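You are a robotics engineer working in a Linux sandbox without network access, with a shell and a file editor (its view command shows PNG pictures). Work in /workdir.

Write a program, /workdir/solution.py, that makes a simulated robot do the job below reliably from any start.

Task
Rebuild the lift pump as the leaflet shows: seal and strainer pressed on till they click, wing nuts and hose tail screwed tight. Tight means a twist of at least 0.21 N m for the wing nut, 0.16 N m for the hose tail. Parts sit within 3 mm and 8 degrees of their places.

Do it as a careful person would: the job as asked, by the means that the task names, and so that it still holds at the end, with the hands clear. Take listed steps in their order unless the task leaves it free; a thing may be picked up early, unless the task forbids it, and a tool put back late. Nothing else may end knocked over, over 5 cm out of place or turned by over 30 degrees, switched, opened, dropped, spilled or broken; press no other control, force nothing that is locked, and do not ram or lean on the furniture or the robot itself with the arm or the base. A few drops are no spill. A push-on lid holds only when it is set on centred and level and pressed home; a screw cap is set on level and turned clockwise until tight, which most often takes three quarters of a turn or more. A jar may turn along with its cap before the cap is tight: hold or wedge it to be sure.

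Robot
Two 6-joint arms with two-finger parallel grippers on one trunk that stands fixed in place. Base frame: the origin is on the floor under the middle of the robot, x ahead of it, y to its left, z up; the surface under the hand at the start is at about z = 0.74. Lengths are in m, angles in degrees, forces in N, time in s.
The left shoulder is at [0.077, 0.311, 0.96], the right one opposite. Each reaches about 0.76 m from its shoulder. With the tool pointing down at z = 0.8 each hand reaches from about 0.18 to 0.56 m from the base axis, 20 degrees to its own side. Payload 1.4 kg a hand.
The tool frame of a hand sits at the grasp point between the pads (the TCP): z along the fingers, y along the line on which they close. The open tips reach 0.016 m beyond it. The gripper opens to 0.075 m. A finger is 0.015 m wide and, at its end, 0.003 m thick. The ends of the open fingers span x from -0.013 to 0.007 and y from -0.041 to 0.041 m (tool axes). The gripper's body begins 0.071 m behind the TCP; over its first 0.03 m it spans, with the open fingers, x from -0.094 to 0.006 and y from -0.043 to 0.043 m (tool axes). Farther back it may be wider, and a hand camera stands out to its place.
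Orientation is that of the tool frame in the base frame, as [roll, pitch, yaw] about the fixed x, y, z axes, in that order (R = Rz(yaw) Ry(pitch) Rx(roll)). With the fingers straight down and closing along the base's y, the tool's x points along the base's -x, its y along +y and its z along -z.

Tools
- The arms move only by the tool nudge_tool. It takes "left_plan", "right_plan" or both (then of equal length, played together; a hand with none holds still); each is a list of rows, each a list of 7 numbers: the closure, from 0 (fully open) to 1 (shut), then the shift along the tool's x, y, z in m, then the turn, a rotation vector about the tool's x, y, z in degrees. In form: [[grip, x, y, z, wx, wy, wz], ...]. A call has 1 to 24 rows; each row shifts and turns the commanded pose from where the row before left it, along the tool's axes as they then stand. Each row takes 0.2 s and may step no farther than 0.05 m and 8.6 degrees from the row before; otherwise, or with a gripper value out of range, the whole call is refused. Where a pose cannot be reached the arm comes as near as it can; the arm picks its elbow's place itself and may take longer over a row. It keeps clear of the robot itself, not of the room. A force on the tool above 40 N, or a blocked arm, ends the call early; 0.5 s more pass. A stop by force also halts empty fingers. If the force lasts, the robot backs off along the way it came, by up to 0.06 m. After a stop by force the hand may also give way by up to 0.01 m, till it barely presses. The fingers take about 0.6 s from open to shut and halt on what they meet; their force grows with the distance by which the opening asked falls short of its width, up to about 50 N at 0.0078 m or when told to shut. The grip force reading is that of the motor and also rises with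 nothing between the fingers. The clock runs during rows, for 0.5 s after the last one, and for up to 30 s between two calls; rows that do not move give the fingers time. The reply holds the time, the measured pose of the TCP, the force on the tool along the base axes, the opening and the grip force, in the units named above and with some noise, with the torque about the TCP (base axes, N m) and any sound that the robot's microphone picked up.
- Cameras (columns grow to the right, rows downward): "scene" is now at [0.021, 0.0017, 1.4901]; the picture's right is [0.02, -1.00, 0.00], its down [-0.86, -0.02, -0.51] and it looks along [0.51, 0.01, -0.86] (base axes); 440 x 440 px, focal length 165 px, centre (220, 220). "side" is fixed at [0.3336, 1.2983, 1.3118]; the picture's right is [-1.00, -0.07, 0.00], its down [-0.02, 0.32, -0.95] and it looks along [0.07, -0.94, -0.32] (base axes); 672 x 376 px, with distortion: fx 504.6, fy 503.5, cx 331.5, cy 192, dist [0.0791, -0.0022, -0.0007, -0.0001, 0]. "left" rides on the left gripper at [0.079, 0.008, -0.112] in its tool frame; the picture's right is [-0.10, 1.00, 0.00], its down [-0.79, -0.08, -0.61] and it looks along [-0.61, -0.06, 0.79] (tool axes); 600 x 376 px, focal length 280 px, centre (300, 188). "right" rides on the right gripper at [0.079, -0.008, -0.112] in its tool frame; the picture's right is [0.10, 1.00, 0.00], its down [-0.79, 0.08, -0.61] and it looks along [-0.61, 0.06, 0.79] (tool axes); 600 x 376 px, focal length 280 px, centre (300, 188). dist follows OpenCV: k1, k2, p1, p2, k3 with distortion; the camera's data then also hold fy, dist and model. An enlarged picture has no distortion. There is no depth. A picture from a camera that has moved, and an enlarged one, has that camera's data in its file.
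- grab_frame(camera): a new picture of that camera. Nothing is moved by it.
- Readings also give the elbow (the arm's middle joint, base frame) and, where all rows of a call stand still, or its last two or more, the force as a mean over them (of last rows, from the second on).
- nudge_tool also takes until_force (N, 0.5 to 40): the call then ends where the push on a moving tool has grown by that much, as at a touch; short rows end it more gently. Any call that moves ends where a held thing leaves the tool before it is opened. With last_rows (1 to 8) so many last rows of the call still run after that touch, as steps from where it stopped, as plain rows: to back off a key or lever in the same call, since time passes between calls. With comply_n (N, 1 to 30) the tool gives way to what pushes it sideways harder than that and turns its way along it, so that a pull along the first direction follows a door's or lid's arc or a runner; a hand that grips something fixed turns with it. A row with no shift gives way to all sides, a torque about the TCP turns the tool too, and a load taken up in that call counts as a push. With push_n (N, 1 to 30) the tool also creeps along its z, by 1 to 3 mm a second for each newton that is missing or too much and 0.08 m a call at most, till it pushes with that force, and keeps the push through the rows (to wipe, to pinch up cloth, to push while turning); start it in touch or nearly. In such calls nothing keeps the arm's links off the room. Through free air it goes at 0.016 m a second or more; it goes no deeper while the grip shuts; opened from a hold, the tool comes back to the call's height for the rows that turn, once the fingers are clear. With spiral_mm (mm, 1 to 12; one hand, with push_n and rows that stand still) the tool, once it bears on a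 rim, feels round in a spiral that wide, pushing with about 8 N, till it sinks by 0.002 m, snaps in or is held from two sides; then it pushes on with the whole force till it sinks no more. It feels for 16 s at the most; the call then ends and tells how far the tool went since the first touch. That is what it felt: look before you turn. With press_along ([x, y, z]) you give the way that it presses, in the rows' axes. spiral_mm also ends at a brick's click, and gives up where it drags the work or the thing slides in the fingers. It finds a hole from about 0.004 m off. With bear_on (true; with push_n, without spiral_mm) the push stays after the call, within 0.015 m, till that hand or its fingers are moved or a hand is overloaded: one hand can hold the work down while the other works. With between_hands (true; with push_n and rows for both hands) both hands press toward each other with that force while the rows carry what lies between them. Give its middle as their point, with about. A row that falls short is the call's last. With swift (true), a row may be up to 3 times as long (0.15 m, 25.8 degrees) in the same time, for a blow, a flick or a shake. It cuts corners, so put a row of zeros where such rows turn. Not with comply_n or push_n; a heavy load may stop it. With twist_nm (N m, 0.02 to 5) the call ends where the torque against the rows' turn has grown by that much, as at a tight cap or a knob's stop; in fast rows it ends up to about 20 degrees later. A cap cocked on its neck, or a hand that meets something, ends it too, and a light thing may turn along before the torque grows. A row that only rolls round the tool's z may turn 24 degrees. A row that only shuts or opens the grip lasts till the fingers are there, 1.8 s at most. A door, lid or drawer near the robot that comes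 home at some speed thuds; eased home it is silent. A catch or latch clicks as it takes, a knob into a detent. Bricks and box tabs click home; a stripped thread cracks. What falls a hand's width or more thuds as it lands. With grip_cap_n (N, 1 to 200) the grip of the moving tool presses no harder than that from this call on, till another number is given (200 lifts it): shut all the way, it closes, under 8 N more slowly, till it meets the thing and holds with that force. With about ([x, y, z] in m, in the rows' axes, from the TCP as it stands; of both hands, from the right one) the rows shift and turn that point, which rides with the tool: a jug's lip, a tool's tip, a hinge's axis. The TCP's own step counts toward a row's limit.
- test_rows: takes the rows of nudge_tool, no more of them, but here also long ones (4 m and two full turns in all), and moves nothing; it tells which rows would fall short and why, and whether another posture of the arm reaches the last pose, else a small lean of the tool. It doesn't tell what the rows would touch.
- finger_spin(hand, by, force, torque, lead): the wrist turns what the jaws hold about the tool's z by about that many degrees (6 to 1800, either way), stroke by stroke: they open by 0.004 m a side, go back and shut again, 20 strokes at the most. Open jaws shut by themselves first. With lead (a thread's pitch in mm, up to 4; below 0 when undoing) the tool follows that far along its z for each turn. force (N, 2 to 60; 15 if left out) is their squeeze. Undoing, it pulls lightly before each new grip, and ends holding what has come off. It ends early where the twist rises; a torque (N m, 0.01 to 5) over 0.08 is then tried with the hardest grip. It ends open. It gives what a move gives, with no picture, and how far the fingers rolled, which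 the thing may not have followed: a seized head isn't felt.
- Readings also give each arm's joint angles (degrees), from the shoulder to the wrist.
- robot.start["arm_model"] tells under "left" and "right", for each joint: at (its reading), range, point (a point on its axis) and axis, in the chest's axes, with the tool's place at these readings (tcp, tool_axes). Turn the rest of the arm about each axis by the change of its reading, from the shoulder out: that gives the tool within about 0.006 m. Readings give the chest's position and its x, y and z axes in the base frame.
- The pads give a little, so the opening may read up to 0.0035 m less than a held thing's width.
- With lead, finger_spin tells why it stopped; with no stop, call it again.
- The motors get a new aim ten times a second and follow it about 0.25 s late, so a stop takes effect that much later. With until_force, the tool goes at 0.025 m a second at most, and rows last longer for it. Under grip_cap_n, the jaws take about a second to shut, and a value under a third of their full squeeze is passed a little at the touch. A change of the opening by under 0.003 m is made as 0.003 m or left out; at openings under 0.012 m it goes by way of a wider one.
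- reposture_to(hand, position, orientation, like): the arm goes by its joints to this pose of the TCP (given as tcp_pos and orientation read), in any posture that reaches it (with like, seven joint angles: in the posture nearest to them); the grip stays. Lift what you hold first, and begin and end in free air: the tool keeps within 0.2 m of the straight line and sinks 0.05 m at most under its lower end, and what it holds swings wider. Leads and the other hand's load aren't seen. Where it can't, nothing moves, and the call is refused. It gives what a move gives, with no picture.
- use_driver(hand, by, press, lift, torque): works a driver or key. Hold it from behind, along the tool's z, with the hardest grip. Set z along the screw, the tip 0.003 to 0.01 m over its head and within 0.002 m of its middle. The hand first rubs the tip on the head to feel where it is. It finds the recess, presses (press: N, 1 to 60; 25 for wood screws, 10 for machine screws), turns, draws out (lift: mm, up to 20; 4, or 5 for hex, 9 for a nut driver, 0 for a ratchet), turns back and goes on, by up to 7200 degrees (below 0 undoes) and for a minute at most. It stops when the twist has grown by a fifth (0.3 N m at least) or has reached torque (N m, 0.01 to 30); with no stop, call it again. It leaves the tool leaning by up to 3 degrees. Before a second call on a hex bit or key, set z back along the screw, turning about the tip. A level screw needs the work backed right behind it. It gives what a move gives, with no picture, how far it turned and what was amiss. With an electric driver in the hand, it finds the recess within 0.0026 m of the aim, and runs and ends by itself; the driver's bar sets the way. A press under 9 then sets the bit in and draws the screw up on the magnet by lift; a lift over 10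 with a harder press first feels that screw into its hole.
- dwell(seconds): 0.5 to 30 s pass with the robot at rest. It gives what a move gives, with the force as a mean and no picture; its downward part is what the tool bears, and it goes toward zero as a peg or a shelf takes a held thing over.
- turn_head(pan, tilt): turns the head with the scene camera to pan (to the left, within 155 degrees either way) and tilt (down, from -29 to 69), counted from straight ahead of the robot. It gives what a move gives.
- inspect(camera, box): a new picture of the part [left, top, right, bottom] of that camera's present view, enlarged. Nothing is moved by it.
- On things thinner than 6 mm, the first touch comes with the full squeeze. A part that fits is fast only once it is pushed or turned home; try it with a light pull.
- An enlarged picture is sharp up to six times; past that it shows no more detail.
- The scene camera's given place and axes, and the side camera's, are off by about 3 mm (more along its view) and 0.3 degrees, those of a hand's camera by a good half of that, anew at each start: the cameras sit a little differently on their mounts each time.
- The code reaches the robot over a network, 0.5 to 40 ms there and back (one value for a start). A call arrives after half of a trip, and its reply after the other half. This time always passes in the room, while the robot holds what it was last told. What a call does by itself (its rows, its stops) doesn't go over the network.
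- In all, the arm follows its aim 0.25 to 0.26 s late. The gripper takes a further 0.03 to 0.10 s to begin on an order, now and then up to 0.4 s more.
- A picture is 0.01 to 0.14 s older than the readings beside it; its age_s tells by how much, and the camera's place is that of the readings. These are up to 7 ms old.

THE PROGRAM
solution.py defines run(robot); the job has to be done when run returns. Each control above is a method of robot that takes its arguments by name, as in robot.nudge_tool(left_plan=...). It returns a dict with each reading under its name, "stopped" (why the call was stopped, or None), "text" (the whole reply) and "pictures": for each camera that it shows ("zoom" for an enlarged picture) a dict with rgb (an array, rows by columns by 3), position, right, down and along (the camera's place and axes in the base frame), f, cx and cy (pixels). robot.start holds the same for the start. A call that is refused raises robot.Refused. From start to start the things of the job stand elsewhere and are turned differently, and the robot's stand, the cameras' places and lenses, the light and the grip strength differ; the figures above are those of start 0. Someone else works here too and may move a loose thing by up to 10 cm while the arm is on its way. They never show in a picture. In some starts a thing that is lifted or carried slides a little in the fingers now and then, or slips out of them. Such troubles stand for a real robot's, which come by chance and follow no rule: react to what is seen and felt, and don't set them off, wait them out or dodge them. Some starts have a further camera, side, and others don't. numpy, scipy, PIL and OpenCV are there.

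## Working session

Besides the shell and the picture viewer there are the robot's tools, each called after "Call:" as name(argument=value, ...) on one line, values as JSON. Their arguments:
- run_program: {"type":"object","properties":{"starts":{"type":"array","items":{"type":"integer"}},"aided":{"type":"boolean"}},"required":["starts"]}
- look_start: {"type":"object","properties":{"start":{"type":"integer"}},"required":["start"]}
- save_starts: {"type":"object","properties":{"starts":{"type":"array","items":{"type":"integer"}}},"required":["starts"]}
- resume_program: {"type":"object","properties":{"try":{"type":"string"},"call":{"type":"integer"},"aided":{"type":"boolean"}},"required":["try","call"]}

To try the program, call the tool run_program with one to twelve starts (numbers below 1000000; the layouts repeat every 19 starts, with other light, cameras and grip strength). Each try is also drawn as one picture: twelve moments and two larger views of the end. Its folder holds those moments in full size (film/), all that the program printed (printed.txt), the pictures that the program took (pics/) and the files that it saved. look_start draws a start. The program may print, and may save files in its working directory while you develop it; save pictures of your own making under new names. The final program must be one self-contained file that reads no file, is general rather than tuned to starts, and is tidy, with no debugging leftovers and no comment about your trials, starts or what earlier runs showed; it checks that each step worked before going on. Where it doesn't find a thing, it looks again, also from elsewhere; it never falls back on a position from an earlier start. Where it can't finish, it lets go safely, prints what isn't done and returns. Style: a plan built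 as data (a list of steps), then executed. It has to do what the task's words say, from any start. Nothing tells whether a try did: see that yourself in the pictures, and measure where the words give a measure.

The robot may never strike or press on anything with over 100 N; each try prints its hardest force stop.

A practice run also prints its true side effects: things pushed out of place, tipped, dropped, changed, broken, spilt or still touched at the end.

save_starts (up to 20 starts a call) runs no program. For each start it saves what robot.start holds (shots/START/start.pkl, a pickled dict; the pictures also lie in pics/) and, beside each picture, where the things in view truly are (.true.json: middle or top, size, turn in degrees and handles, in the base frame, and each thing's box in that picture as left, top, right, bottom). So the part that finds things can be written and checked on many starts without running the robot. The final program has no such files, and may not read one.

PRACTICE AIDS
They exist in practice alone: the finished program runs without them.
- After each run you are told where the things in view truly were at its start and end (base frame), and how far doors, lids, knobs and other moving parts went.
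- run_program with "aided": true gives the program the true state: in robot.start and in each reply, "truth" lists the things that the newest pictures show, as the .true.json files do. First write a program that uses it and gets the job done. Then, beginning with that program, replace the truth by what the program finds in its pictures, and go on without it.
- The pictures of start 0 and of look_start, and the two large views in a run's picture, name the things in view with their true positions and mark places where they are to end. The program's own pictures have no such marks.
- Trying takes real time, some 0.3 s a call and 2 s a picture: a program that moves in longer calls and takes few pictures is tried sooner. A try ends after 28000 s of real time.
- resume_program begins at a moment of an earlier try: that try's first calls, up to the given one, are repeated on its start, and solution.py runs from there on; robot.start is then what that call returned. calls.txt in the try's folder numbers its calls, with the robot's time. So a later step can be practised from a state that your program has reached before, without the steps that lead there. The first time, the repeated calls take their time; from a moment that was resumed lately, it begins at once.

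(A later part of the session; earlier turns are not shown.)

```bash
cd /workdir && sed -n 196,240p dev/job.py; cat dev/plan.py
```

```text
            result = trace(picture, held.part, guesses, 2 * slack, lever @ doubt @ lever.T, [(hand_shape(arm.opening), np.eye(4))])
            if result.share > 0.3:
                held.T = result.T
                return True
        return False

    def nooks(self):
        """Spots that cover the table for a search by hand, first those where the scene camera sees least."""
        bench = self.bench
        spots = grid(range(185, 700, 120), range(-350, 351, 140), [TABLE_TOP + 7]).reshape(-1, 3)
        P = bench.MAP[::2, ::2].reshape(-1, 3)
        P = P[bench.on_table(P) & (bench.from_clutter(P) > 0) & (P[:, 0] > 160)]
        P[:, 2] = bench.ground(P) + 5
        unseen = KIT.hides(P, self.scene_eye, bench.board) | STAND.hides(P, self.scene_eye)
        owner = norm(P[:, None] - spots).argmin(1)
        order = np.argsort(-np.bincount(owner, unseen + 0.001, len(spots)))
        return [P[(owner == k) & (unseen | ~unseen[owner == k].any())] for k in order if (owner == k).any()]

    def candidates(self, part):
        """Things that may be the part: those known, those in a new overview, then those that a hand's camera turns up."""
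        bench = self.bench
        yield from [thing for thing in bench.loose if thing.part is part][:1]
        self.survey()
        yield from [thing for thing in bench.loose + self.runners_up if thing.part is part]
        for points in self.nooks():
            arm = self.go_and_see(points)
            picture = arm.look(points.mean(0), 110)
            others = self.occluders(arm) + [(PUMP, bench.board)] + [(thing.part.shape, thing.T) for thing in bench.loose]
            for sighting in spot(bench, picture, part, others, blobs(bench, picture, part, others)[:2]):
                if sighting.merit > 0.6:
                    yield Thing(part, sighting.T)

    def locate(self, part):
        """A loose part of that kind, seen from close by."""
        bench = self.bench
        for thing in self.candidates(part):
            bench.loose = [other for other in bench.loose if other is not thing]
            arm = self.go_and_see(apply(thing.T, part.points) + 2 * EZ)
            self.sight_kit(arm, wide=True)
            if self.sight(arm, thing, 28, anyhow=True):
                bench.loose = [thing] + [other for other in bench.loose if norm(other.middle - thing.middle) > 12]
                return thing
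        raise Trouble('no %s is to be found' % part.name)




# ---------------------------------------------------------------- the bench, and ways to move things on it

HOVER = 45.0
DETOUR = 12.0


class Thing:
    """A part at a pose: on the bench, or (with its grasp) in the frame of the tool that holds it."""

    def __init__(self, part, T, grasp=None):
        self.part, self.T, self.grasp = part, T, grasp

    @property
    def middle(self):
        return apply(self.T, self.part.middle)


class Bench:
    """Where the kit, the parts and the clutter are."""

    CELL = 5
    MAP = grid(range(130, 801, CELL), range(-480, 481, CELL), [TABLE_TOP])[:, :, 0]
    FIXED = [(solid, solid.edges(1e4 * EX, 50.0)[0][:, 2].max()) for solid in BOARD.solids + POSTS.solids + PUMP.solids[:5]]

    def __init__(self, board):
        self.board, self.loose, self.built, self.mishaps = board, [], [], []
        self.table_tint = np.zeros(2)
        self.table, self.open_ground = np.ones(self.MAP.shape[:2]), np.full(self.MAP.shape[:2], 999.0)

    def map_table(self, picture):
        """Find the table's front edge, and the clutter: whatever large thing hides the table, the kit apart."""
        P = self.MAP.reshape(-1, 3)
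        tint = picture.tint(picture.sample(picture.project(self.MAP)))
        kit = picture.hidden(P - EZ, [(KIT, self.board)]).reshape(tint.shape[:2])
        beside = ndimage.distance_transform_edt(~kit) * self.CELL
        self.table_tint = np.median(tint[(beside > 15) & (beside < 50)], 0)
        clear = (beside < 12) | (norm(tint - self.table_tint) < 0.13)
        table = np.maximum.accumulate(ndimage.binary_opening(clear, iterations=2), axis=0)
        covered = ndimage.binary_closing(np.pad(table & ~clear, 3, 'edge'))[3:-3, 3:-3]
        core = ndimage.distance_transform_edt(covered) * self.CELL > 42
        if core.any():
            away, nearest = ndimage.distance_transform_edt(~core, return_indices=True)
            alike = norm(tint - ndimage.median_filter(tint, (9, 9, 1))[tuple(nearest)]) < 0.2
            clutter = ndimage.binary_dilation(covered & (away * self.CELL < 47), iterations=8, mask=covered & alike)
            self.open_ground = (ndimage.distance_transform_edt(~clutter) - ndimage.distance_transform_edt(clutter)) * self.CELL
        unseen = picture.hidden(P, [(STAND, np.eye(4))]).reshape(table.shape).any(1).sum() + 4
        table[:unseen] = table[unseen]
        self.table = ndimage.median_filter(table.astype(float), (1, 21))

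    def look_up(self, chart, P, **options):
        return ndimage.map_coordinates(chart, (P - self.MAP[0, 0])[:, :2].T / self.CELL, order=1, **options)

    def on_table(self, P):
        return self.look_up(self.table, P) > 0.5

    def from_clutter(self, P):
        """How far the places under the points P are from the foot of the clutter."""
        return self.look_up(self.open_ground, P, mode='nearest')

    def move_board(self, board):
        for thing in self.built:
            thing.T = board @ inv(self.board) @ thing.T
        self.board = board

    def ground(self, P):
        """Height of the table, the board or what is fixed on it, under the points P."""
        P = apply(inv(self.board), np.atleast_2d(P))
        height = np.full(len(P), TABLE_TOP)
        for solid, top in self.FIXED:
            P[:, 2] = top - 0.1
            height = np.where(solid.distance(P) < 0, np.maximum(height, BOARD_TOP + top), height)
        return height

    def gaps(self, P, r=0.0, things=()):
        """The gaps between balls of radius r at P and the table, the kit or the things."""
        gaps = P[:, 2] - TABLE_TOP
        low = P[:, 2] - r < BOARD_TOP + 35
        shapes = [(BOARD, self.board, low), (POSTS, self.board, low),
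                  (PUMP, self.board, norm(P - apply(self.board, 40 * EZ)) - r < 115)]
        shapes += [(thing.part.shape, thing.T, norm(P - thing.middle) - r < thing.part.radius + 25) for thing in things]
        for shape, at, near in shapes:
            if near.any():
                gaps[near] = np.minimum(gaps[near], shape.distance(apply(inv(at), P[near])))
        return gaps - r

    def clearance(self, balls, T, but=None):
        """The least gap between balls that ride on T and anything else; clutter is taken to rise like a steep heap."""
        P, r = apply(T, balls[:, :3]), balls[:, 3]
        clutter = 0.55 * (P[:, 2] - TABLE_TOP) + 0.84 * self.from_clutter(P) - 5
        things = [thing for thing in self.loose + self.built if thing is not but]
        return min(self.gaps(P, r, things).min(), (np.minimum(STAND.distance(P), clutter) - r).min())

    def route(self, arm, goal, balls):
        """Joint angles from where the arm is to goal, lifted at the shoulder as far as is needed."""
        ends = [(T[:3, 3], self.clearance(balls, T)) for T in (arm.tool(), arm.tool(goal))]
        best, best_path = -np.inf, None
        for lift in (0, 3, 6, 10, 15, 21, 28):
            corners = [arm.q, arm.q - lift * np.eye(6)[1], goal - lift * np.eye(6)[1], goal] if lift else [arm.q, goal]
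            spare = np.inf
            for a, b in zip(corners, corners[1:]):
                for q in np.linspace(a, b, int(norm(b - a) / 5) + 2)[1:]:
                    T = arm.tool(q)
                    wanted = min(22, *[room + 0.25 * norm(T[:3, 3] - end) for end, room in ends])
                    spare = min(spare, self.clearance(balls, T) - wanted)
            if spare > -2:
                return corners[1:]
            if spare > best:
                best, best_path = spare, corners[1:]
        if best < -15:
            raise Trouble('no free way for the arm')
        return best_path

    def effort(self, arm, T):
        """How awkward tool poses are for the arm, or like ones that went wrong; infinite where out of reach."""
        q = arm.rough_joints(T)
        leeway = np.minimum(arm.chain.leeway(q), arm.chain.leeway(arm.rough_joints(pose(HOVER * EZ) @ T)))
        tilt = tool_tilt(T)
        cost = (((tilt - 15) / 22) ** 2 + (T[..., 2, 1] / 0.15) ** 2 + (np.maximum(0, 20 - leeway) / 8) ** 2
                + (q[..., 5] / 70) ** 2 + ((q[..., 4] - 90) / 40) ** 2)
        for bad in self.mishaps:
            cost = cost + 4 * np.exp(-(norm(T[..., :3, 3] - bad[:3, 3]) / 60) ** 2 - (turn_between(T, bad) / 25) ** 2)
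        return np.where((leeway > 4) & (np.abs(T[..., 2, 1]) < 0.6) & (tilt > -45) & (tilt < 80), cost, np.inf)

    def free_places(self, radius):
        """Flat spots where a thing of that radius can be set down."""
        P = grid(range(250, 521, 25), range(-225, 226, 25), [0]).reshape(-1, 3)
        rings = P[:, None] + [polar(r, a) for r in (0.5 * radius, radius + 8) for a in range(0, 360, 30)]
        heights = self.ground(rings.reshape(-1, 3)).reshape(len(P), -1)
        P[:, 2] = heights[:, 0]
        free = (np.ptp(heights, axis=1) < 1) & self.on_table(P - (radius + 50) * EX) & (self.from_clutter(P) > radius + 60)
        for thing in [*self.loose, Thing(COVER, self.board)]:
            free &= norm((P - thing.middle)[:, :2]) > radius + thing.part.radius + 25
        return P[free]


def tool_tilt(T):
    return np.degrees(np.arctan2(-T[..., 2, 0], -T[..., 2, 2]))


def turn_between(T, other):
    return np.degrees(np.arccos(np.clip(((T[..., :3, :3] * other[:3, :3]).sum((-1, -2)) - 1) / 2, -1, 1)))


def cheapest(costs, count=400):
    """Indices of the finite costs, from the lowest up."""
    order = np.argsort(costs, axis=None)[:count]
    return [np.unravel_index(k, costs.shape) for k in order if np.isfinite(costs.flat[k])]


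def release_opening(grasp):
    return grasp.width + 7


ROUND = np.array([spin(a) for a in range(0, 360, 15)])
SET_DOWN_TILTS = np.arange(-35, 66, 5)
Move = collections.namedtuple('Move', 'arm grasp start opening direct cost')


def set_down_costs(part, G):
    """For each of the tool poses G in the part's frame: what it costs to set the part down at each tool tilt."""
    ups = np.array([tool_pose((0, 0, 0), 0, tilt)[2, :3] for tilt in SET_DOWN_TILTS])
    up = np.einsum('gij,tj->gti', G[:, :3, :3], ups)
    room = (up * G[:, None, :3, 3]).sum(-1) + (ups @ HAND_CORNERS.T).min(-1) - (up @ part.points[::3].T).min(-1)
    return np.where(room > -1, part.upset(up) + 0.5 * np.maximum(0, 3 - room) ** 2, np.inf)


def grasp_table(part, grasps):
    """The grasps, their poses, and for each what it costs to set the part down and take it anew."""
    G = np.array([grasp.T for grasp in grasps])
    return grasps, G, DETOUR + (set_down_costs(part, G) + ((SET_DOWN_TILTS - 15) / 22) ** 2).min(1)


@functools.lru_cache(None)
def exact_grasps(part):
    return grasp_table(part, [grasp for grasp in part.grasps if grasp.fits()])


def rough_grasps(thing):
    """Pinches from any side, good enough to carry a thing out of a tight spot."""
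    grasps = []
    for yaw in range(0, 360, 12):
        side = polar(1, yaw + 90)
        extent = (apply(thing.T, thing.part.points) - thing.middle) @ side
        centre, width = thing.middle + side * (extent.max() + extent.min()) / 2, min(round(np.ptp(extent)), 59)
        grasps += [Grasp(thing.part, inv(thing.T) @ tool_pose(centre, yaw, tilt), width, *spot)
                   for tilt in range(0, 51, 10) for spot in PAD_SPOTS[2:]]
    return grasp_table(thing.part, grasps)


def choose(bench, arms, goal, screwed, thing, near=None, rough=False, tries=1000):
    """The easiest Move, if any: take thing so that it fits on goal, and turns there if screwed, or to set it down better."""
    part = thing.part
    grasps, G, detour = rough_grasps(thing) if rough else exact_grasps(part)
    starts = thing.T @ part.spins[:1 if rough else None, None] @ G
    ends = goal @ (ROUND if screwed else part.spins)[:, None] @ G
    take = np.array([bench.effort(arm, starts) for arm in arms]) + [(8 - grasp.margin) ** 2 / 9 for grasp in grasps]
    take[:, (starts[..., 2, :3] @ HAND_CORNERS.T).min(-1) + starts[..., 2, 3] < TABLE_TOP - 1] = np.inf
    if near is not None:
        take += turn_between(starts, near) / 20
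    put = np.array([bench.effort(arm, ends) for arm in arms]) + (np.inf if rough else 0)
    if screwed:
        put[:, np.abs(tool_tilt(ends) - 25) > 22] = np.inf
        put = (put + ndimage.maximum_filter1d(put, 7, axis=1, mode='wrap')) / 2
    openings = {}

    def cramp(T, opening):
        room = bench.clearance(hand_balls(opening), T, thing)
        return np.inf if room < -1 else 1.5 * max(0, 2.5 - room) ** 2

    def weigh(costs, key, T, width, spares):
        """Once for each pose, choose the fingers' opening and add what lack of room costs; whether nothing was added."""
        if key in openings:
            return True
        least = cost = cramp(T, width + 2)
        for spare in spares if np.isfinite(least) else ():
            wide = max(least, cramp(T, width + spare)) + (spares[0] - spare) ** 2 / 20
            if key not in openings or wide < cost:
                openings[key], cost = width + spare, wide
            if cost == least:
                break
        costs[key[1:]] += cost
        return not cost

    for _ in range(tries):
        total = take + np.minimum(put.min(1), detour)[:, None]
        a, s, g = np.unravel_index(total.argmin(), total.shape)
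        grasp, e = grasps[g], put[a, :, g].argmin()
        direct = put[a, e, g] < detour[g]
        if not np.isfinite(total[a, s, g]):
            return None
        if (weigh(take, ('take', a, s, g), shifted(starts[s, g], 2 * EZ), grasp.width, (16, 10, 6))
                and (not direct or weigh(put, ('put', a, e, g), ends[e, g], grasp.width, (7,)))):
            return Move(arms[a], grasp, starts[s, g], openings['take', a, s, g], direct, total[a, s, g])


def next_move(*situation, **options):
    """What choose() gives, or a rough Move where that is much easier."""
    move = choose(*situation, **options)
    if move is None or move.cost > 40:
        rough = choose(*situation, rough=True, **options)
        if rough and (move is None or rough.cost + 5 < move.cost):
            return rough
    return move


def set_down_pose(bench, arm, outlook):
    """A tool pose at which what the arm holds can be let go on a free spot, so that the next Move, outlook(thing), is easy."""
    held, places = arm.held, bench.free_places(arm.held.part.radius)
    ahead = bearing(np.array([380, 0, 0]) - arm.chain.base[:3, 3])
    remote = norm((places[:, :2] - (370, 0)) / (80, 150))[:, None] ** 2
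    best, best_pose = np.inf, None
    for yaw in range(-120, 121, 30):
        turns = [tool_pose((0, 0, 0), ahead + yaw, tilt) @ held.T for tilt in SET_DOWN_TILTS]
        T = np.array([held.part.standing(turn[:3, :3]) @ inv(held.T) for turn in turns])
        T = np.array([pose(place) @ T for place in places]).reshape(-1, *T.shape)
        costs = bench.effort(arm, T) + set_down_costs(held.part, inv(held.T)[None])[0] + remote
        for k in cheapest(costs, 150):
            if costs[k] > best:
                break
            if (bench.clearance(hand_balls(held.grasp.width + 16), T[k]) > -1
                    and bench.clearance(hand_balls(FULL_OPENING), shifted(T[k], 20 * EZ)) > 12):
                move = outlook(Thing(held.part, held.part.settled(T[k] @ held.T)))
                total = costs[k] + (move.cost if move else 99)
                if total < best:
                    best, best_pose = total, T[k]
                break
    if best_pose is None:
        raise Trouble('there is no place to set the %s down' % held.part.name)
    return best_pose


def free_turn(bench, arm, seat, hold, opening):
    """The widest range of yaws, (low, high), through which the tool can go at seat @ spin(yaw) @ hold."""
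    yaws = np.arange(-180, 180, 5) + bearing(seat[:3, 3] - arm.chain.base[:3, 3]) - bearing(np.cross((seat @ hold)[:3, 1], EZ))
    T = seat @ np.array([spin(yaw) for yaw in yaws]) @ hold
    free = np.minimum(arm.chain.leeway(arm.rough_joints(T)), arm.chain.leeway(arm.rough_joints(pose(30 * EZ) @ T))) > 4
    for k in np.flatnonzero(free):
        free[k] = bench.clearance(hand_balls(opening), T[k]) > 0.5
    runs, count = ndimage.label(free)
    if not count:
        return 0.0, 0.0
    yaws = yaws[runs == 1 + np.bincount(runs)[1:].argmax()]
    return yaws[0], yaws[-1]
```

```bash
cd /workdir && cat dev/arm.py dev/models.py
```

```text
# ---------------------------------------------------------------- one arm, calibrated by its own camera

FULL_OPENING, HARD = 75.0, 200.0
FRICTION = np.array([0.15, 0.33, 0.25, 0.2, 0.22, 0.22])
STIFFNESS = np.array([70, 70, 70, 14, 10, 10.0])
ELBOW_KNEES = np.array([66, 56, 46])
# What parts the true pose from the reading: joint offsets, sag under weight, backlash, the stand, the
# camera's mount, a rest that holds only near the present posture, and a drift as the elbow stretches.
ERROR_MEAN = np.r_[[0] * 6, 0, 0.02, 0, 0.3, 0.6, 0, -0.15, -0.04, -0.01, -0.03, -0.06, -0.06, [0] * 27]
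ERROR_SPREAD = np.r_[1, 1, 1, 3.5, 2, 2, 0, 0.06, 0.1, 0.3, 0.6, 0.8, [0.04] * 6, 14, 7, 5, 0.7, 1, 0.7,
                     [1.6] * 3, [0.2] * 3, [0.45] * 3, [0.08] * 3, [0.25, 0.15, 0.06] * 3]
MOUNT, REST = slice(24, 30), slice(30, 36)


class Trouble(Exception):
    """A step that went otherwise than planned."""


class Stopped(Trouble):
    """A move that ended early."""


class Arm:
    """Poses given to it and told by it are the true ones of the fingers, in the bench's frame."""

    def __init__(self, robot, hand):
        self.robot, self.hand = robot, hand
        self.chain = Chain(robot.start, hand)
        self.view = robot.start['pictures'][hand]
        self.lens = inv(read_pose(robot.start, hand)) @ camera_pose(self.view)
        self.error, self.cov = ERROR_MEAN.copy(), np.diag(ERROR_SPREAD ** 2)
        self.q = self.aim = self.chain.inverse(read_pose(robot.start, hand))
        self.way, self.trim = np.zeros(6), np.zeros(6)
        self.closure, self.cap, self.adrift = 0.0, HARD, False
        self.wood, self.held, self.heard = None, None, ''
        self.note(robot.start)

    def tool(self, q=None, error=None):
        q, error = self.q if q is None else q, self.error if error is None else error
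        offset, sag, slack, stand, _, rest = error[:36].reshape(6, 6)
        T = self.chain.forward(q + offset + sag * self.chain.load(q + offset) + slack * self.way)
        T = moved(self.chain.base, stand) @ inv(self.chain.base) @ T @ moved(np.eye(4), rest)
        return shifted(T, np.maximum(ELBOW_KNEES - q[2], 0) @ error[36:].reshape(3, 3))

    def mount(self, error=None):
        return moved(np.eye(4), (self.error if error is None else error)[MOUNT]) @ self.lens

    def camera(self, error=None):
        return self.tool(None, error) @ self.mount(error)

    def rough_joints(self, T, rounds=1):
        """Joint readings for one tool pose or an array of them, but for sag and backlash."""
        offset, _, _, stand, _, rest = self.error[:36].reshape(6, 6)
        level = self.chain.base @ inv(moved(self.chain.base, stand))
        T, drift = T @ inv(moved(np.eye(4), rest)), np.zeros(np.shape(T))
        for _ in range(rounds + 1):
            q = self.chain.inverse(level @ (T - drift)) - offset
            drift[..., :3, 3] = np.maximum(ELBOW_KNEES - q[..., 2:3], 0) @ self.error[36:].reshape(3, 3)
            if not drift.any():
                break
        return q

    def joints(self, T, way=None):
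        offset, sag, slack = self.error[:18].reshape(3, 6)
        q = self.rough_joints(T, 6)
        if np.isnan(q).any():
            raise Trouble('a pose is out of reach')
        return q - sag * self.chain.load(q + offset) - slack * (self.way if way is None else way)

    def note(self, reply):
        """Take in the readings of a reply."""
        q = self.chain.inverse(read_pose(reply, self.hand))
        if np.isnan(q).any():
            q = np.array(reply[self.hand + '_joint angles'])[JOINTS]
        decay = np.ones(len(self.error))
        decay[REST] = np.exp(-norm(q - self.q) / 25)
        self.error = self.error * decay
        self.cov = self.cov * np.outer(decay, decay) + np.diag((1 - decay ** 2) * ERROR_SPREAD ** 2)
        self.q, self.opening = q, reply[self.hand + '_opening'] * 1000
        self.twist = reply[self.hand + '_wrist_torque'][2]
        self.heard += str(reply.get('heard') or '')
        return reply

    def rows(self, path, pace):
        """Rows that lead the motors' aim through path: joint angles, or a number for a new opening."""
        rows, limit = [], np.array([49.5, 8.55]) * pace
        for goal in path:
            if np.isscalar(goal):
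                self.closure, goal = float(np.clip(1 - goal / FULL_OPENING, 0, 1)), self.aim
            for count in range(1, 200):
                poses = [self.chain.forward(q) for q in np.linspace(self.aim, goal, count + 1)]
                steps = np.array([gap(np.eye(4), inv(a) @ b) for a, b in zip(poses, poses[1:])]).round(5)
                if (norm(steps.reshape(-1, 2, 3)) < limit).all() and np.abs(goal - self.aim).max() < 14 * pace * count:
                    break
            rows += [[self.closure, *(step[:3] / 1000).tolist(), *step[3:].tolist()] for step in steps]
            self.way, self.aim = np.clip(self.way + (goal - self.aim) / FRICTION, -1, 1), goal
        return rows

    def run(self, path, pace=1.0, squeeze=None, **options):
        """Aim the motors along path at a pace of up to 3; squeeze sets the grip's limit in N."""
        rows = self.rows(path, pace)
        if pace > 1:
            options['swift'] = True
        if squeeze not in (None, self.cap):
            options['grip_cap_n'] = self.cap = squeeze
        for first in range(0, len(rows), 24):
            reply = self.note(self.robot.nudge_tool(**{self.hand + '_plan': rows[first:first + 24]}, **options))
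            if reply['stopped'] or 'short' in reply['text']:
                self.aim, self.adrift = self.q, True
                raise Stopped(reply['stopped'] or 'the arm fell short')

    def regain(self):
        """In free air: make the motors' aim known again after a call that ended early."""
        if self.adrift:
            T, self.adrift = self.chain.forward(self.aim), False
            self.note(self.robot.reposture_to(
                hand=self.hand, position=(T[:3, 3] / 1000).tolist(),
                orientation=Rotation.from_matrix(T[:3, :3]).as_euler('xyz', degrees=True).tolist()))

    def ahead(self, path):
        """The aims that bring the joints through path, ahead of it by what friction takes."""
        way, q, aims = self.way, self.q, []
        for goal in path:
            if not np.isscalar(goal):
                way, q = np.clip(way + (goal - q) / FRICTION, -1, 1), goal
                goal = goal + FRICTION * way
            aims.append(goal)
        return aims

    def follow(self, path, pace=1.0):
        """Bring the joints through path and come to rest gently."""
        last = path[-1] - [self.q, *path][-2]
        size = np.abs(last).max()
        brakes = [path[-1] - last * short / size for short in (1.3, 0.4) if size > 1.5 * short]
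        self.run(self.ahead([*path[:-1], *brakes, path[-1]]), pace)

    def glide(self, T, step=25.0):
        """Go to T in a straight line."""
        start = self.tool()
        d = gap(start, T)
        count = int(max(norm(d[:3]) / step, norm(d[3:]) / 8)) + 1
        self.follow([self.joints(moved(start, d * i / count)) for i in range(1, count + 1)])

    def settle(self, T, within=0.7, tries=3):
        """Come down on T, each joint from one side, again and again till the tool is within so many mm."""
        drop = self.joints(T) - self.joints(shifted(T, 8 * EZ))
        way = np.where(np.abs(drop) > 0.1, np.sign(drop), 1)
        run_up = way * np.maximum(np.abs(drop), (0.6, 0.9, 0.9, 0.9, 0.9, 0.9))
        for _ in range(tries):
            goal = self.joints(T, way)
            aim = goal + (FRICTION + self.trim) * way
            self.run([aim - run_up * share - 2 * FRICTION * way * (share == 1) for share in (1, 1, 0.6, 0.3, 0)])
            self.trim = np.clip(self.trim + 0.4 * (goal - self.q) * way, -0.3, 0.4)
            if norm(gap(self.tool(), T)[:3] * (1, 1, 0.5)) < within:
                break

    def lead(self, force):
        """How far the aim must lead the joints for the tool to exert a force."""
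        here = self.chain.forward(self.q)
        J = np.array([gap(here, self.chain.forward(self.q + d))[:3] / 0.01 for d in 0.01 * np.eye(6)])
        return np.degrees(J @ np.degrees(force) / 1000 / STIFFNESS)

    def wringing(self):
        """The clockwise torque about the vertical that the hand surely exerts: by its last joint's lag and by the reading."""
        lag = np.radians((self.aim - self.q)[5] - 1) * STIFFNESS[5]
        return min(lag / -self.tool()[2, 2], self.twist + 0.08)

    def lower(self, depth):
        """Move the motors' aim straight down, gently."""
        T = self.tool()
        lag, count = self.aim - self.joints(T), int(abs(depth) / 3) + 2
        self.run([lag + self.joints(shifted(T, -depth * EZ * i / count)) for i in range(1, count + 1)])

    def relax(self):
        """Stop pushing and twisting."""
        self.run([self.q], 0.5)

    def grip(self, opening, squeeze=HARD):
        self.run([opening], squeeze=squeeze)

    def look(self, point=None, radius=0.0):
        """A picture by the hand's camera, enlarged to a ball round point if one is given."""
        here = Picture(self.view, self.camera())
        half = 0 if point is None else np.clip(radius * here.f / max(here.local(point)[2], 60), 31, 188)
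        if point is None or half == 188:
            shot = self.robot.grab_frame(camera=self.hand)['pictures'][self.hand]
        else:
            half = half * here.size / here.size[1]
            middle = np.clip(here.project(point), half, here.size - half)
            box = np.round(np.r_[middle - half, middle + half]).astype(int).tolist()
            shot = self.robot.inspect(camera=self.hand, box=box)['pictures']['zoom']
        q = self.chain.inverse(camera_pose(shot) @ inv(self.lens))
        self.q = self.q if np.isnan(q).any() else q
        return Picture(shot, self.camera(), self.wood)

    def learn(self, pictures, shape, T, place, others=(), least=0.4):
        """Correct the arm's errors by pictures of a shape known to be at T; place(error) is the camera's pose."""
        at = place(self.error)
        pictures = [picture.but(at=at) for picture in pictures]

        def seeming(error):
            return gap(T, at @ inv(place(error)) @ T)

        H = np.array([seeming(self.error + d) / 0.01 for d in 0.01 * np.eye(len(self.error))]).T
        widest = min(pictures, key=lambda picture: picture.f)
        surprise = np.zeros(len(self.error))
        surprise[REST] = 5, 5, 5, 0.5, 0.5, 0.5
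        for cov, needed in ((self.cov, least), (self.cov + np.diag(surprise ** 2), least + 0.1)):
            S = H @ cov @ H.T + spread(0.02, 0.005)
            doubt = np.sqrt(np.trace(S[:3, :3])) * widest.f / norm(T[:3, 3] - at[:3, 3])
            guess = T
            if doubt > 3:
                rolls = (0,) if doubt < 20 else (-6, -4, -2, 0, 2, 4, 6)
                guesses = [moved(T, np.r_[0, 0, 0, at[:3, 2] * a]) for a in rolls]
                found = search(widest.shrunk(3), shape, guesses, min(doubt, 27), others)
                guess = fit([widest], shape, found[0][1], T, S, others, (8, 5, 3)).T if found else T
            result = fit(pictures, shape, guess, T, S, others, (8, 5, 3, 3))
            d, weight = gap(T, result.T), np.linalg.inv(S)
            if result.share > needed and d @ weight @ d < 50:
                gain = cov @ H.T @ weight
                for _ in range(3):
                    self.error = self.error + gain @ (d - seeming(self.error))
                self.cov = cov - gain @ (S - np.linalg.inv(result.info + weight)) @ gain.T
                return True
        return False


# ---------------------------------------------------------------- the kit and the hand

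TABLE_TOP, BOARD_TOP = 740.0, 754.0
STUDS = (-90, 30, 150)
STUD_CIRCLE, STUD_TOP = 44.0, 85.7
OUTLET = (0.0, 62.0)

BOARD = Shape(
    box((-125, 125), (-290, 290), (TABLE_TOP - BOARD_TOP, 0)),
    *[tube(0, 2.3, -1, 5.4, (-75, y)) for y in (-110, -172, -234)],
    tube(7.2, 11.3, -1, 8.7, (-75, 245)), tube(0, 9.3, -1, 3.5, (50, 255)), tube(0, 19.8, -1, 3.5, (50, -150)))

PUMP = Shape(
    box((-46.2, 46.2), (-54.7, 54.7), (0, 6.8)),
    *[box(xs, (-64.4, 64.4), (0, 6.3)) for xs in ((-54.4, -46.3), (46.3, 54.4))],
    *[box((-54.4, 54.4), ys, (0, 6.3)) for ys in ((-64.4, -56.4), (56.4, 64.4))],
    Lathe([(0, 6), (36, 6), (36, 48.2), (33.9, 50.3), (0, 50.3)]),
    Lathe([(0, 49), (28.9, 49), (28.9, 66), (22, 66), (22, 56.4), (0, 56.4)]),
    Lathe([(0, 55), (3.95, 55), (3.95, 79), (0, 79)], rings=()),
    tube(0, 13, 50.4, 73.8, OUTLET), tube(8.25, 9.9, 73, 84.1, OUTLET), box((-7.9, 7.9), (25, 52), (50.4, 64)),
    *[solid for a in STUDS for solid in (
        tube(0, 7.9, 50.4, 66, polar(STUD_CIRCLE, a)), box((25, STUD_CIRCLE), (-6.9, 6.9), (50.4, 66), a),
        Lathe([(0, 65), (2.9, 65), (2.9, STUD_TOP - 0.9), (2, STUD_TOP), (0, STUD_TOP)], polar(STUD_CIRCLE, a), (3,)))])

KIT = Shape(*PUMP.solids, *BOARD.solids)
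POSTS = Shape(tube(0, 9, -1, 7, (-75, 115)), tube(0, 14, -1, 7, (-75, 180)),
              box((3, 67), (155, 161), (-1, 8)), box((3, 67), (189, 195), (-1, 8)))
STAND = Shape(box((-120, 164), (-455, 455), (800, 860)))


def ears(width, height):
    return [solid for a in STUDS for solid in (tube(3.6, 8, 0, height, polar(STUD_CIRCLE, a)),
                                               box((26, 39), (-width / 2, width / 2), (0, height), a))]


def vanes():
    solids = []
    for turn in range(0, 360, 60):
        line = [polar(r, a + turn) for r, a in ((7, 38), (13.5, 43.8), (19.7, 56.4))]
        for p, q in zip(line, line[1:]):
            side = np.cross(unit(q - p), EZ) * 0.76
            solids.append(Convex([end + s * side + z * EZ for end in (p, q) for s in (-1, 1) for z in (1, 9.3)]))
    return solids


PAD_SPOTS = [(-3.5, 10), (-2, 7), (-1, 5), (1, 5), (0, 3.5), (0, 2.5), (3, 5), (3, 3), (-3, 3.5)]


class Part:
    """A kind of loose part, upright on its origin.

    colour: its tint, how far that varies, and the range of its lightness.
    period: the turn about z after which it is the same (15 stands for round).
    pinches: the ways to hold it, as (a frame between the pads with y across them, width).
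    rests: the ways in which it can lie, as (tilt about x, roll about z, the lean from which it falls back).
    """

    def __init__(self, name, solids, colour, period, pinches, rests):
        self.name, self.shape, self.period, self.pinches, self.rests = name, Shape(*solids), period, pinches, rests
        self.tint, self.tint_spread, self.shades = np.array(colour)
        self.points = np.vstack([solid.edges(1e4 * EX, 2.0)[0] for solid in solids])
        self.middle = np.array([0, 0, self.points[:, 2].max() / 2])
        self.radius = norm(self.points - self.middle).max()
        self.spins = np.array([spin(a) for a in range(0, 360, period)])
        self.ups = np.array([self.spins[:, :3, :3] @ (rot(EX * tilt) @ rot(EZ * roll))[2] for tilt, roll, _ in rests])
        tilts = range(-30, 61, 10) if len(rests) == 1 else range(-170, 181, 10)
        self.grasps = [Grasp(self, at @ tool_pose((0, 0, 0), 0, tilt), width, *spot)
                       for at, width in pinches for tilt in tilts for spot in PAD_SPOTS]

    def standing(self, R):
        """Its pose when turned by R, with its lowest point at z = 0 and its middle over the origin."""
        x, y, _ = R @ self.middle
        return pose((-x, -y, -(self.points @ R[2]).min()), R)

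    def leans(self, up):
        """The angles between these directions of its own and the upward one of each of its rests."""
        return np.degrees(np.arccos(np.clip(np.einsum('...i,rsi->...rs', up, self.ups).max(-1), -1, 1)))

    def settled(self, T):
        """Where it ends when let go at T, in touch with level ground."""
        ups = self.ups.reshape(-1, 3) @ T[:3, :3].T
        R = rot_onto(ups[ups[:, 2].argmax()], EZ) @ T[:3, :3]
        return shifted(self.standing(R), [*apply(T, self.middle)[:2], apply(T, self.points)[:, 2].min()])

    def upset(self, up):
        """What it costs to let it go with these directions of its own upward: least if it ends safely upright."""
        tilts, _, safe = np.array(self.rests).T
        return (tilts / 5 + 4 * (self.leans(up) / safe) ** 2).min(-1)

    def pinched(self, T, opening):
        """The pose nearest to T, in the tool's frame, in which one of its pinches fills the opening; or None."""
        frames = [T @ turn @ at for at, width in self.pinches if -4 < opening - width < 1 for turn in self.spins]
        if frames:
            frame = max(frames, key=lambda frame: abs(frame[1, 1]))
            turn = rotvec(rot_onto(frame[:3, 1] * np.sign(frame[1, 1]), EY))
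            return shifted(turned(T, frame[:3, 3], turn), -frame[1, 3] * EY)


class Grasp:
    """The tool's pose in a part's frame when the pinch lies on the pads at x, so deep behind their tips."""

    def __init__(self, part, pinch, width, x, depth):
        self.part, self.width = part, width
        self.T, self.spot = pinch @ pose((-x, 0, depth - 16)), np.array([x, 0, 16 - depth])
        self.margin = min(depth, 6.5 - x, 0.7 * (x + 4 + depth))

    def fits(self):
        balls = hand_balls(self.width + 2)
        return (self.part.shape.distance(apply(self.T, balls[:, :3])) - balls[:, 3]).min() > 0.5


def across(width, height, yaws=(0,), at=(0, 0)):
    return [(pose((at[0], at[1], height)) @ spin(yaw), width) for yaw in yaws]


WING = [(5.2, 2.7), (12.6, 6.4), (14.4, 12.6), (13.4, 18.9), (8.7, 19), (4.8, 8)]
BARBS = [(7, 13), (7, 18.5), (8, 18.5), (7, 24.2), (8, 24.2), (7, 29.8), (8, 29.8), (7, 35.5)]
BLACK, GREY = ((-0.14, 0.3), (0.055, 0.06), (-4, -0.7)), ((-0.14, 0.3), (0.055, 0.06), (-1.3, 4))
RED, GREEN = ((0.63, 0.06), (0.12, 0.08), (-4, 4)), ((-0.76, -0.22), (0.14, 0.1), (-4, 4))
YELLOW, BRASS = ((0.02, -0.75), (0.07, 0.25), (-4, 4)), ((0.15, -0.7), (0.1, 0.22), (-4, 4))

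SEAL = Part('seal', [Lathe([(4.25, 0), (10, 0), (10, 2.65), (10, 4.74), (10, 7.5), (5, 7.5), (4.25, 6.75)])],
            BLACK, 15, across(20, 5.5), [(0, 0, 40), (90, 0, 8)])
IMPELLER = Part('impeller', [tube(4.22, 20, 0, 2.25), tube(4.22, 8, 1, 15), box((-4, 4), (-4.9, -2.87), (1, 14.999)), *vanes()],
                GREY, 360, across(16, 13.5, range(0, 360, 15)), [(0, 0, 30)])
GASKET = Part('gasket', [tube(22, 29, 0, 3.5), *ears(10, 3.5)],
              RED, 120, across(16, 3, (-110, -90, -70, 70, 90, 110), (0, -STUD_CIRCLE)), [(0, 0, 15)])
COVER = Part('cover', [Lathe([(9.9, 0), (29, 0), (29, 6.5), (26.8, 6.5), (26.8, 9.6), (13.9, 9.6), (13.9, 23.5), (9.9, 23.5)]),
                       *ears(12, 6.5)],
             GREY, 120, across(27.8, 18, range(0, 120, 15)), [(0, 0, 15)])
NUT = Part('wing nut', [tube(3.3, 7, 0, 8.5), *[Convex([(s * x, y, z) for x, z in WING for y in (-2.2, 2.2)]) for s in (-1, 1)]],
           GREY, 180, across(14, 6) + across(28.8, 12.6, [90]),
           [(0, 0, 20), (90, 0, 10), (90, -17, 10), (90, 17, 10), (117, 0, 10)])
STRAINER = Part('strainer', [Lathe([(0, 12.5), (14.4, 12.5), (14.4, 1), (15.2, 0), (17, 0), (17, 19.5), (14.5, 22), (0, 22)])],
                YELLOW, 15, across(34, 11), [(0, 0, 30), (90, 0, 12), (180, 0, 30)])
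POPPET = Part('poppet', [Lathe([(0, 0), (6, 0), (7, 1), (7, 14.7), (4, 17.8), (4, 37), (3, 38), (0, 38)])],
              GREEN, 15, across(8, 31), [(0, 0, 6), (90, 0, 25)])
TAIL = Part('hose tail', [Lathe([(4.7, 10), (10.5, 10), (10.5, 0), (14.7, 0), (14.7, 8), (14.7, 13), *BARBS, (4.7, 35.5)],
                                rings=(0, 2, 3, 4, 5, 13, 14))],
            BRASS, 15, across(29.4, 8) + across(16, 27), [(0, 0, 25), (107, 0, 20)])
PARTS = (COVER, GASKET, IMPELLER, STRAINER, TAIL, POPPET, SEAL, NUT)
LOOKALIKES = {STRAINER: TAIL, TAIL: STRAINER}

FINGER = [(16, -4, 2.7), (-13, -32, 7.4), (-48, -94, 22), (-62, -94, 26)]


def hand_shape(opening):
    """What the hand hides from its own camera."""
    solids = [box((-94, 8), (-70, 70), (-110, -60), drawn=False)]
    for side in (-1, 1):
        cuts = [[(x, side * (opening / 2 + y), z) for x in (back, 6.5) for y in (-0.3, thick + 0.5)] for z, back, thick in FINGER]
        solids += [Convex(a + b, drawn=False) for a, b in zip(cuts, cuts[1:])]
    return Shape(*solids)


def open_fingers():
    """The edges that the hand's camera sees of the wide open fingers."""
    outer = [(6.4, 39.7, 13.7), (6.4, 44.5, -12.8), (6.4, 59.3, -48)]
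    inner = [(6.4, 37, 13.7), (-6.5, 37, 13.7), (-40.5, 38.4, -27)]
    return Shape(*[Wire(np.array(outer[::-1] + inner) * (1, side, 1)) for side in (-1, 1)])


HAND_CORNERS = np.array([(5, 0, 16), (-3, 0, 16), (-32, 0, -13), (-94, 0, -48), (98, 0, -114), (92, 0, -108)])


@functools.lru_cache(None)
def hand_balls(opening):
    """Balls (x, y, z, radius) in the tool frame that stand for the hand when clearances are reckoned."""
    zs, backs, thicks = np.array(FINGER[::-1]).T
    balls = [(86, y, -120, 12) for y in (-8, 8)] + [(x, 0, -116, 10) for x in (10, 35, 60)]
    balls += [(x, y, -82, 20) for x in (-80, -45, -10) for y in (-45, -15, 15, 45)]
    balls += [(-50, 0, -120, 36), (-44, 0, -185, 70)]
    for z in (16, 14.5, 12, 8, 4, 0, -5, -11, -18, -26, -35, -45, -58):
        back, thick, step = np.interp(z, zs, backs), np.interp(z, zs, thicks), 3 + (16 - z) / 7
        for x in np.linspace(back + (z == 16), 6.5 - 1.5 * (z == 16), int((6.5 - back) / step) + 2):
            balls += [(x, side * (opening / 2 + y), z, (step - 3) / 3) for side in (-1, 1) for y in (0, thick)]
    return np.array(balls)
```

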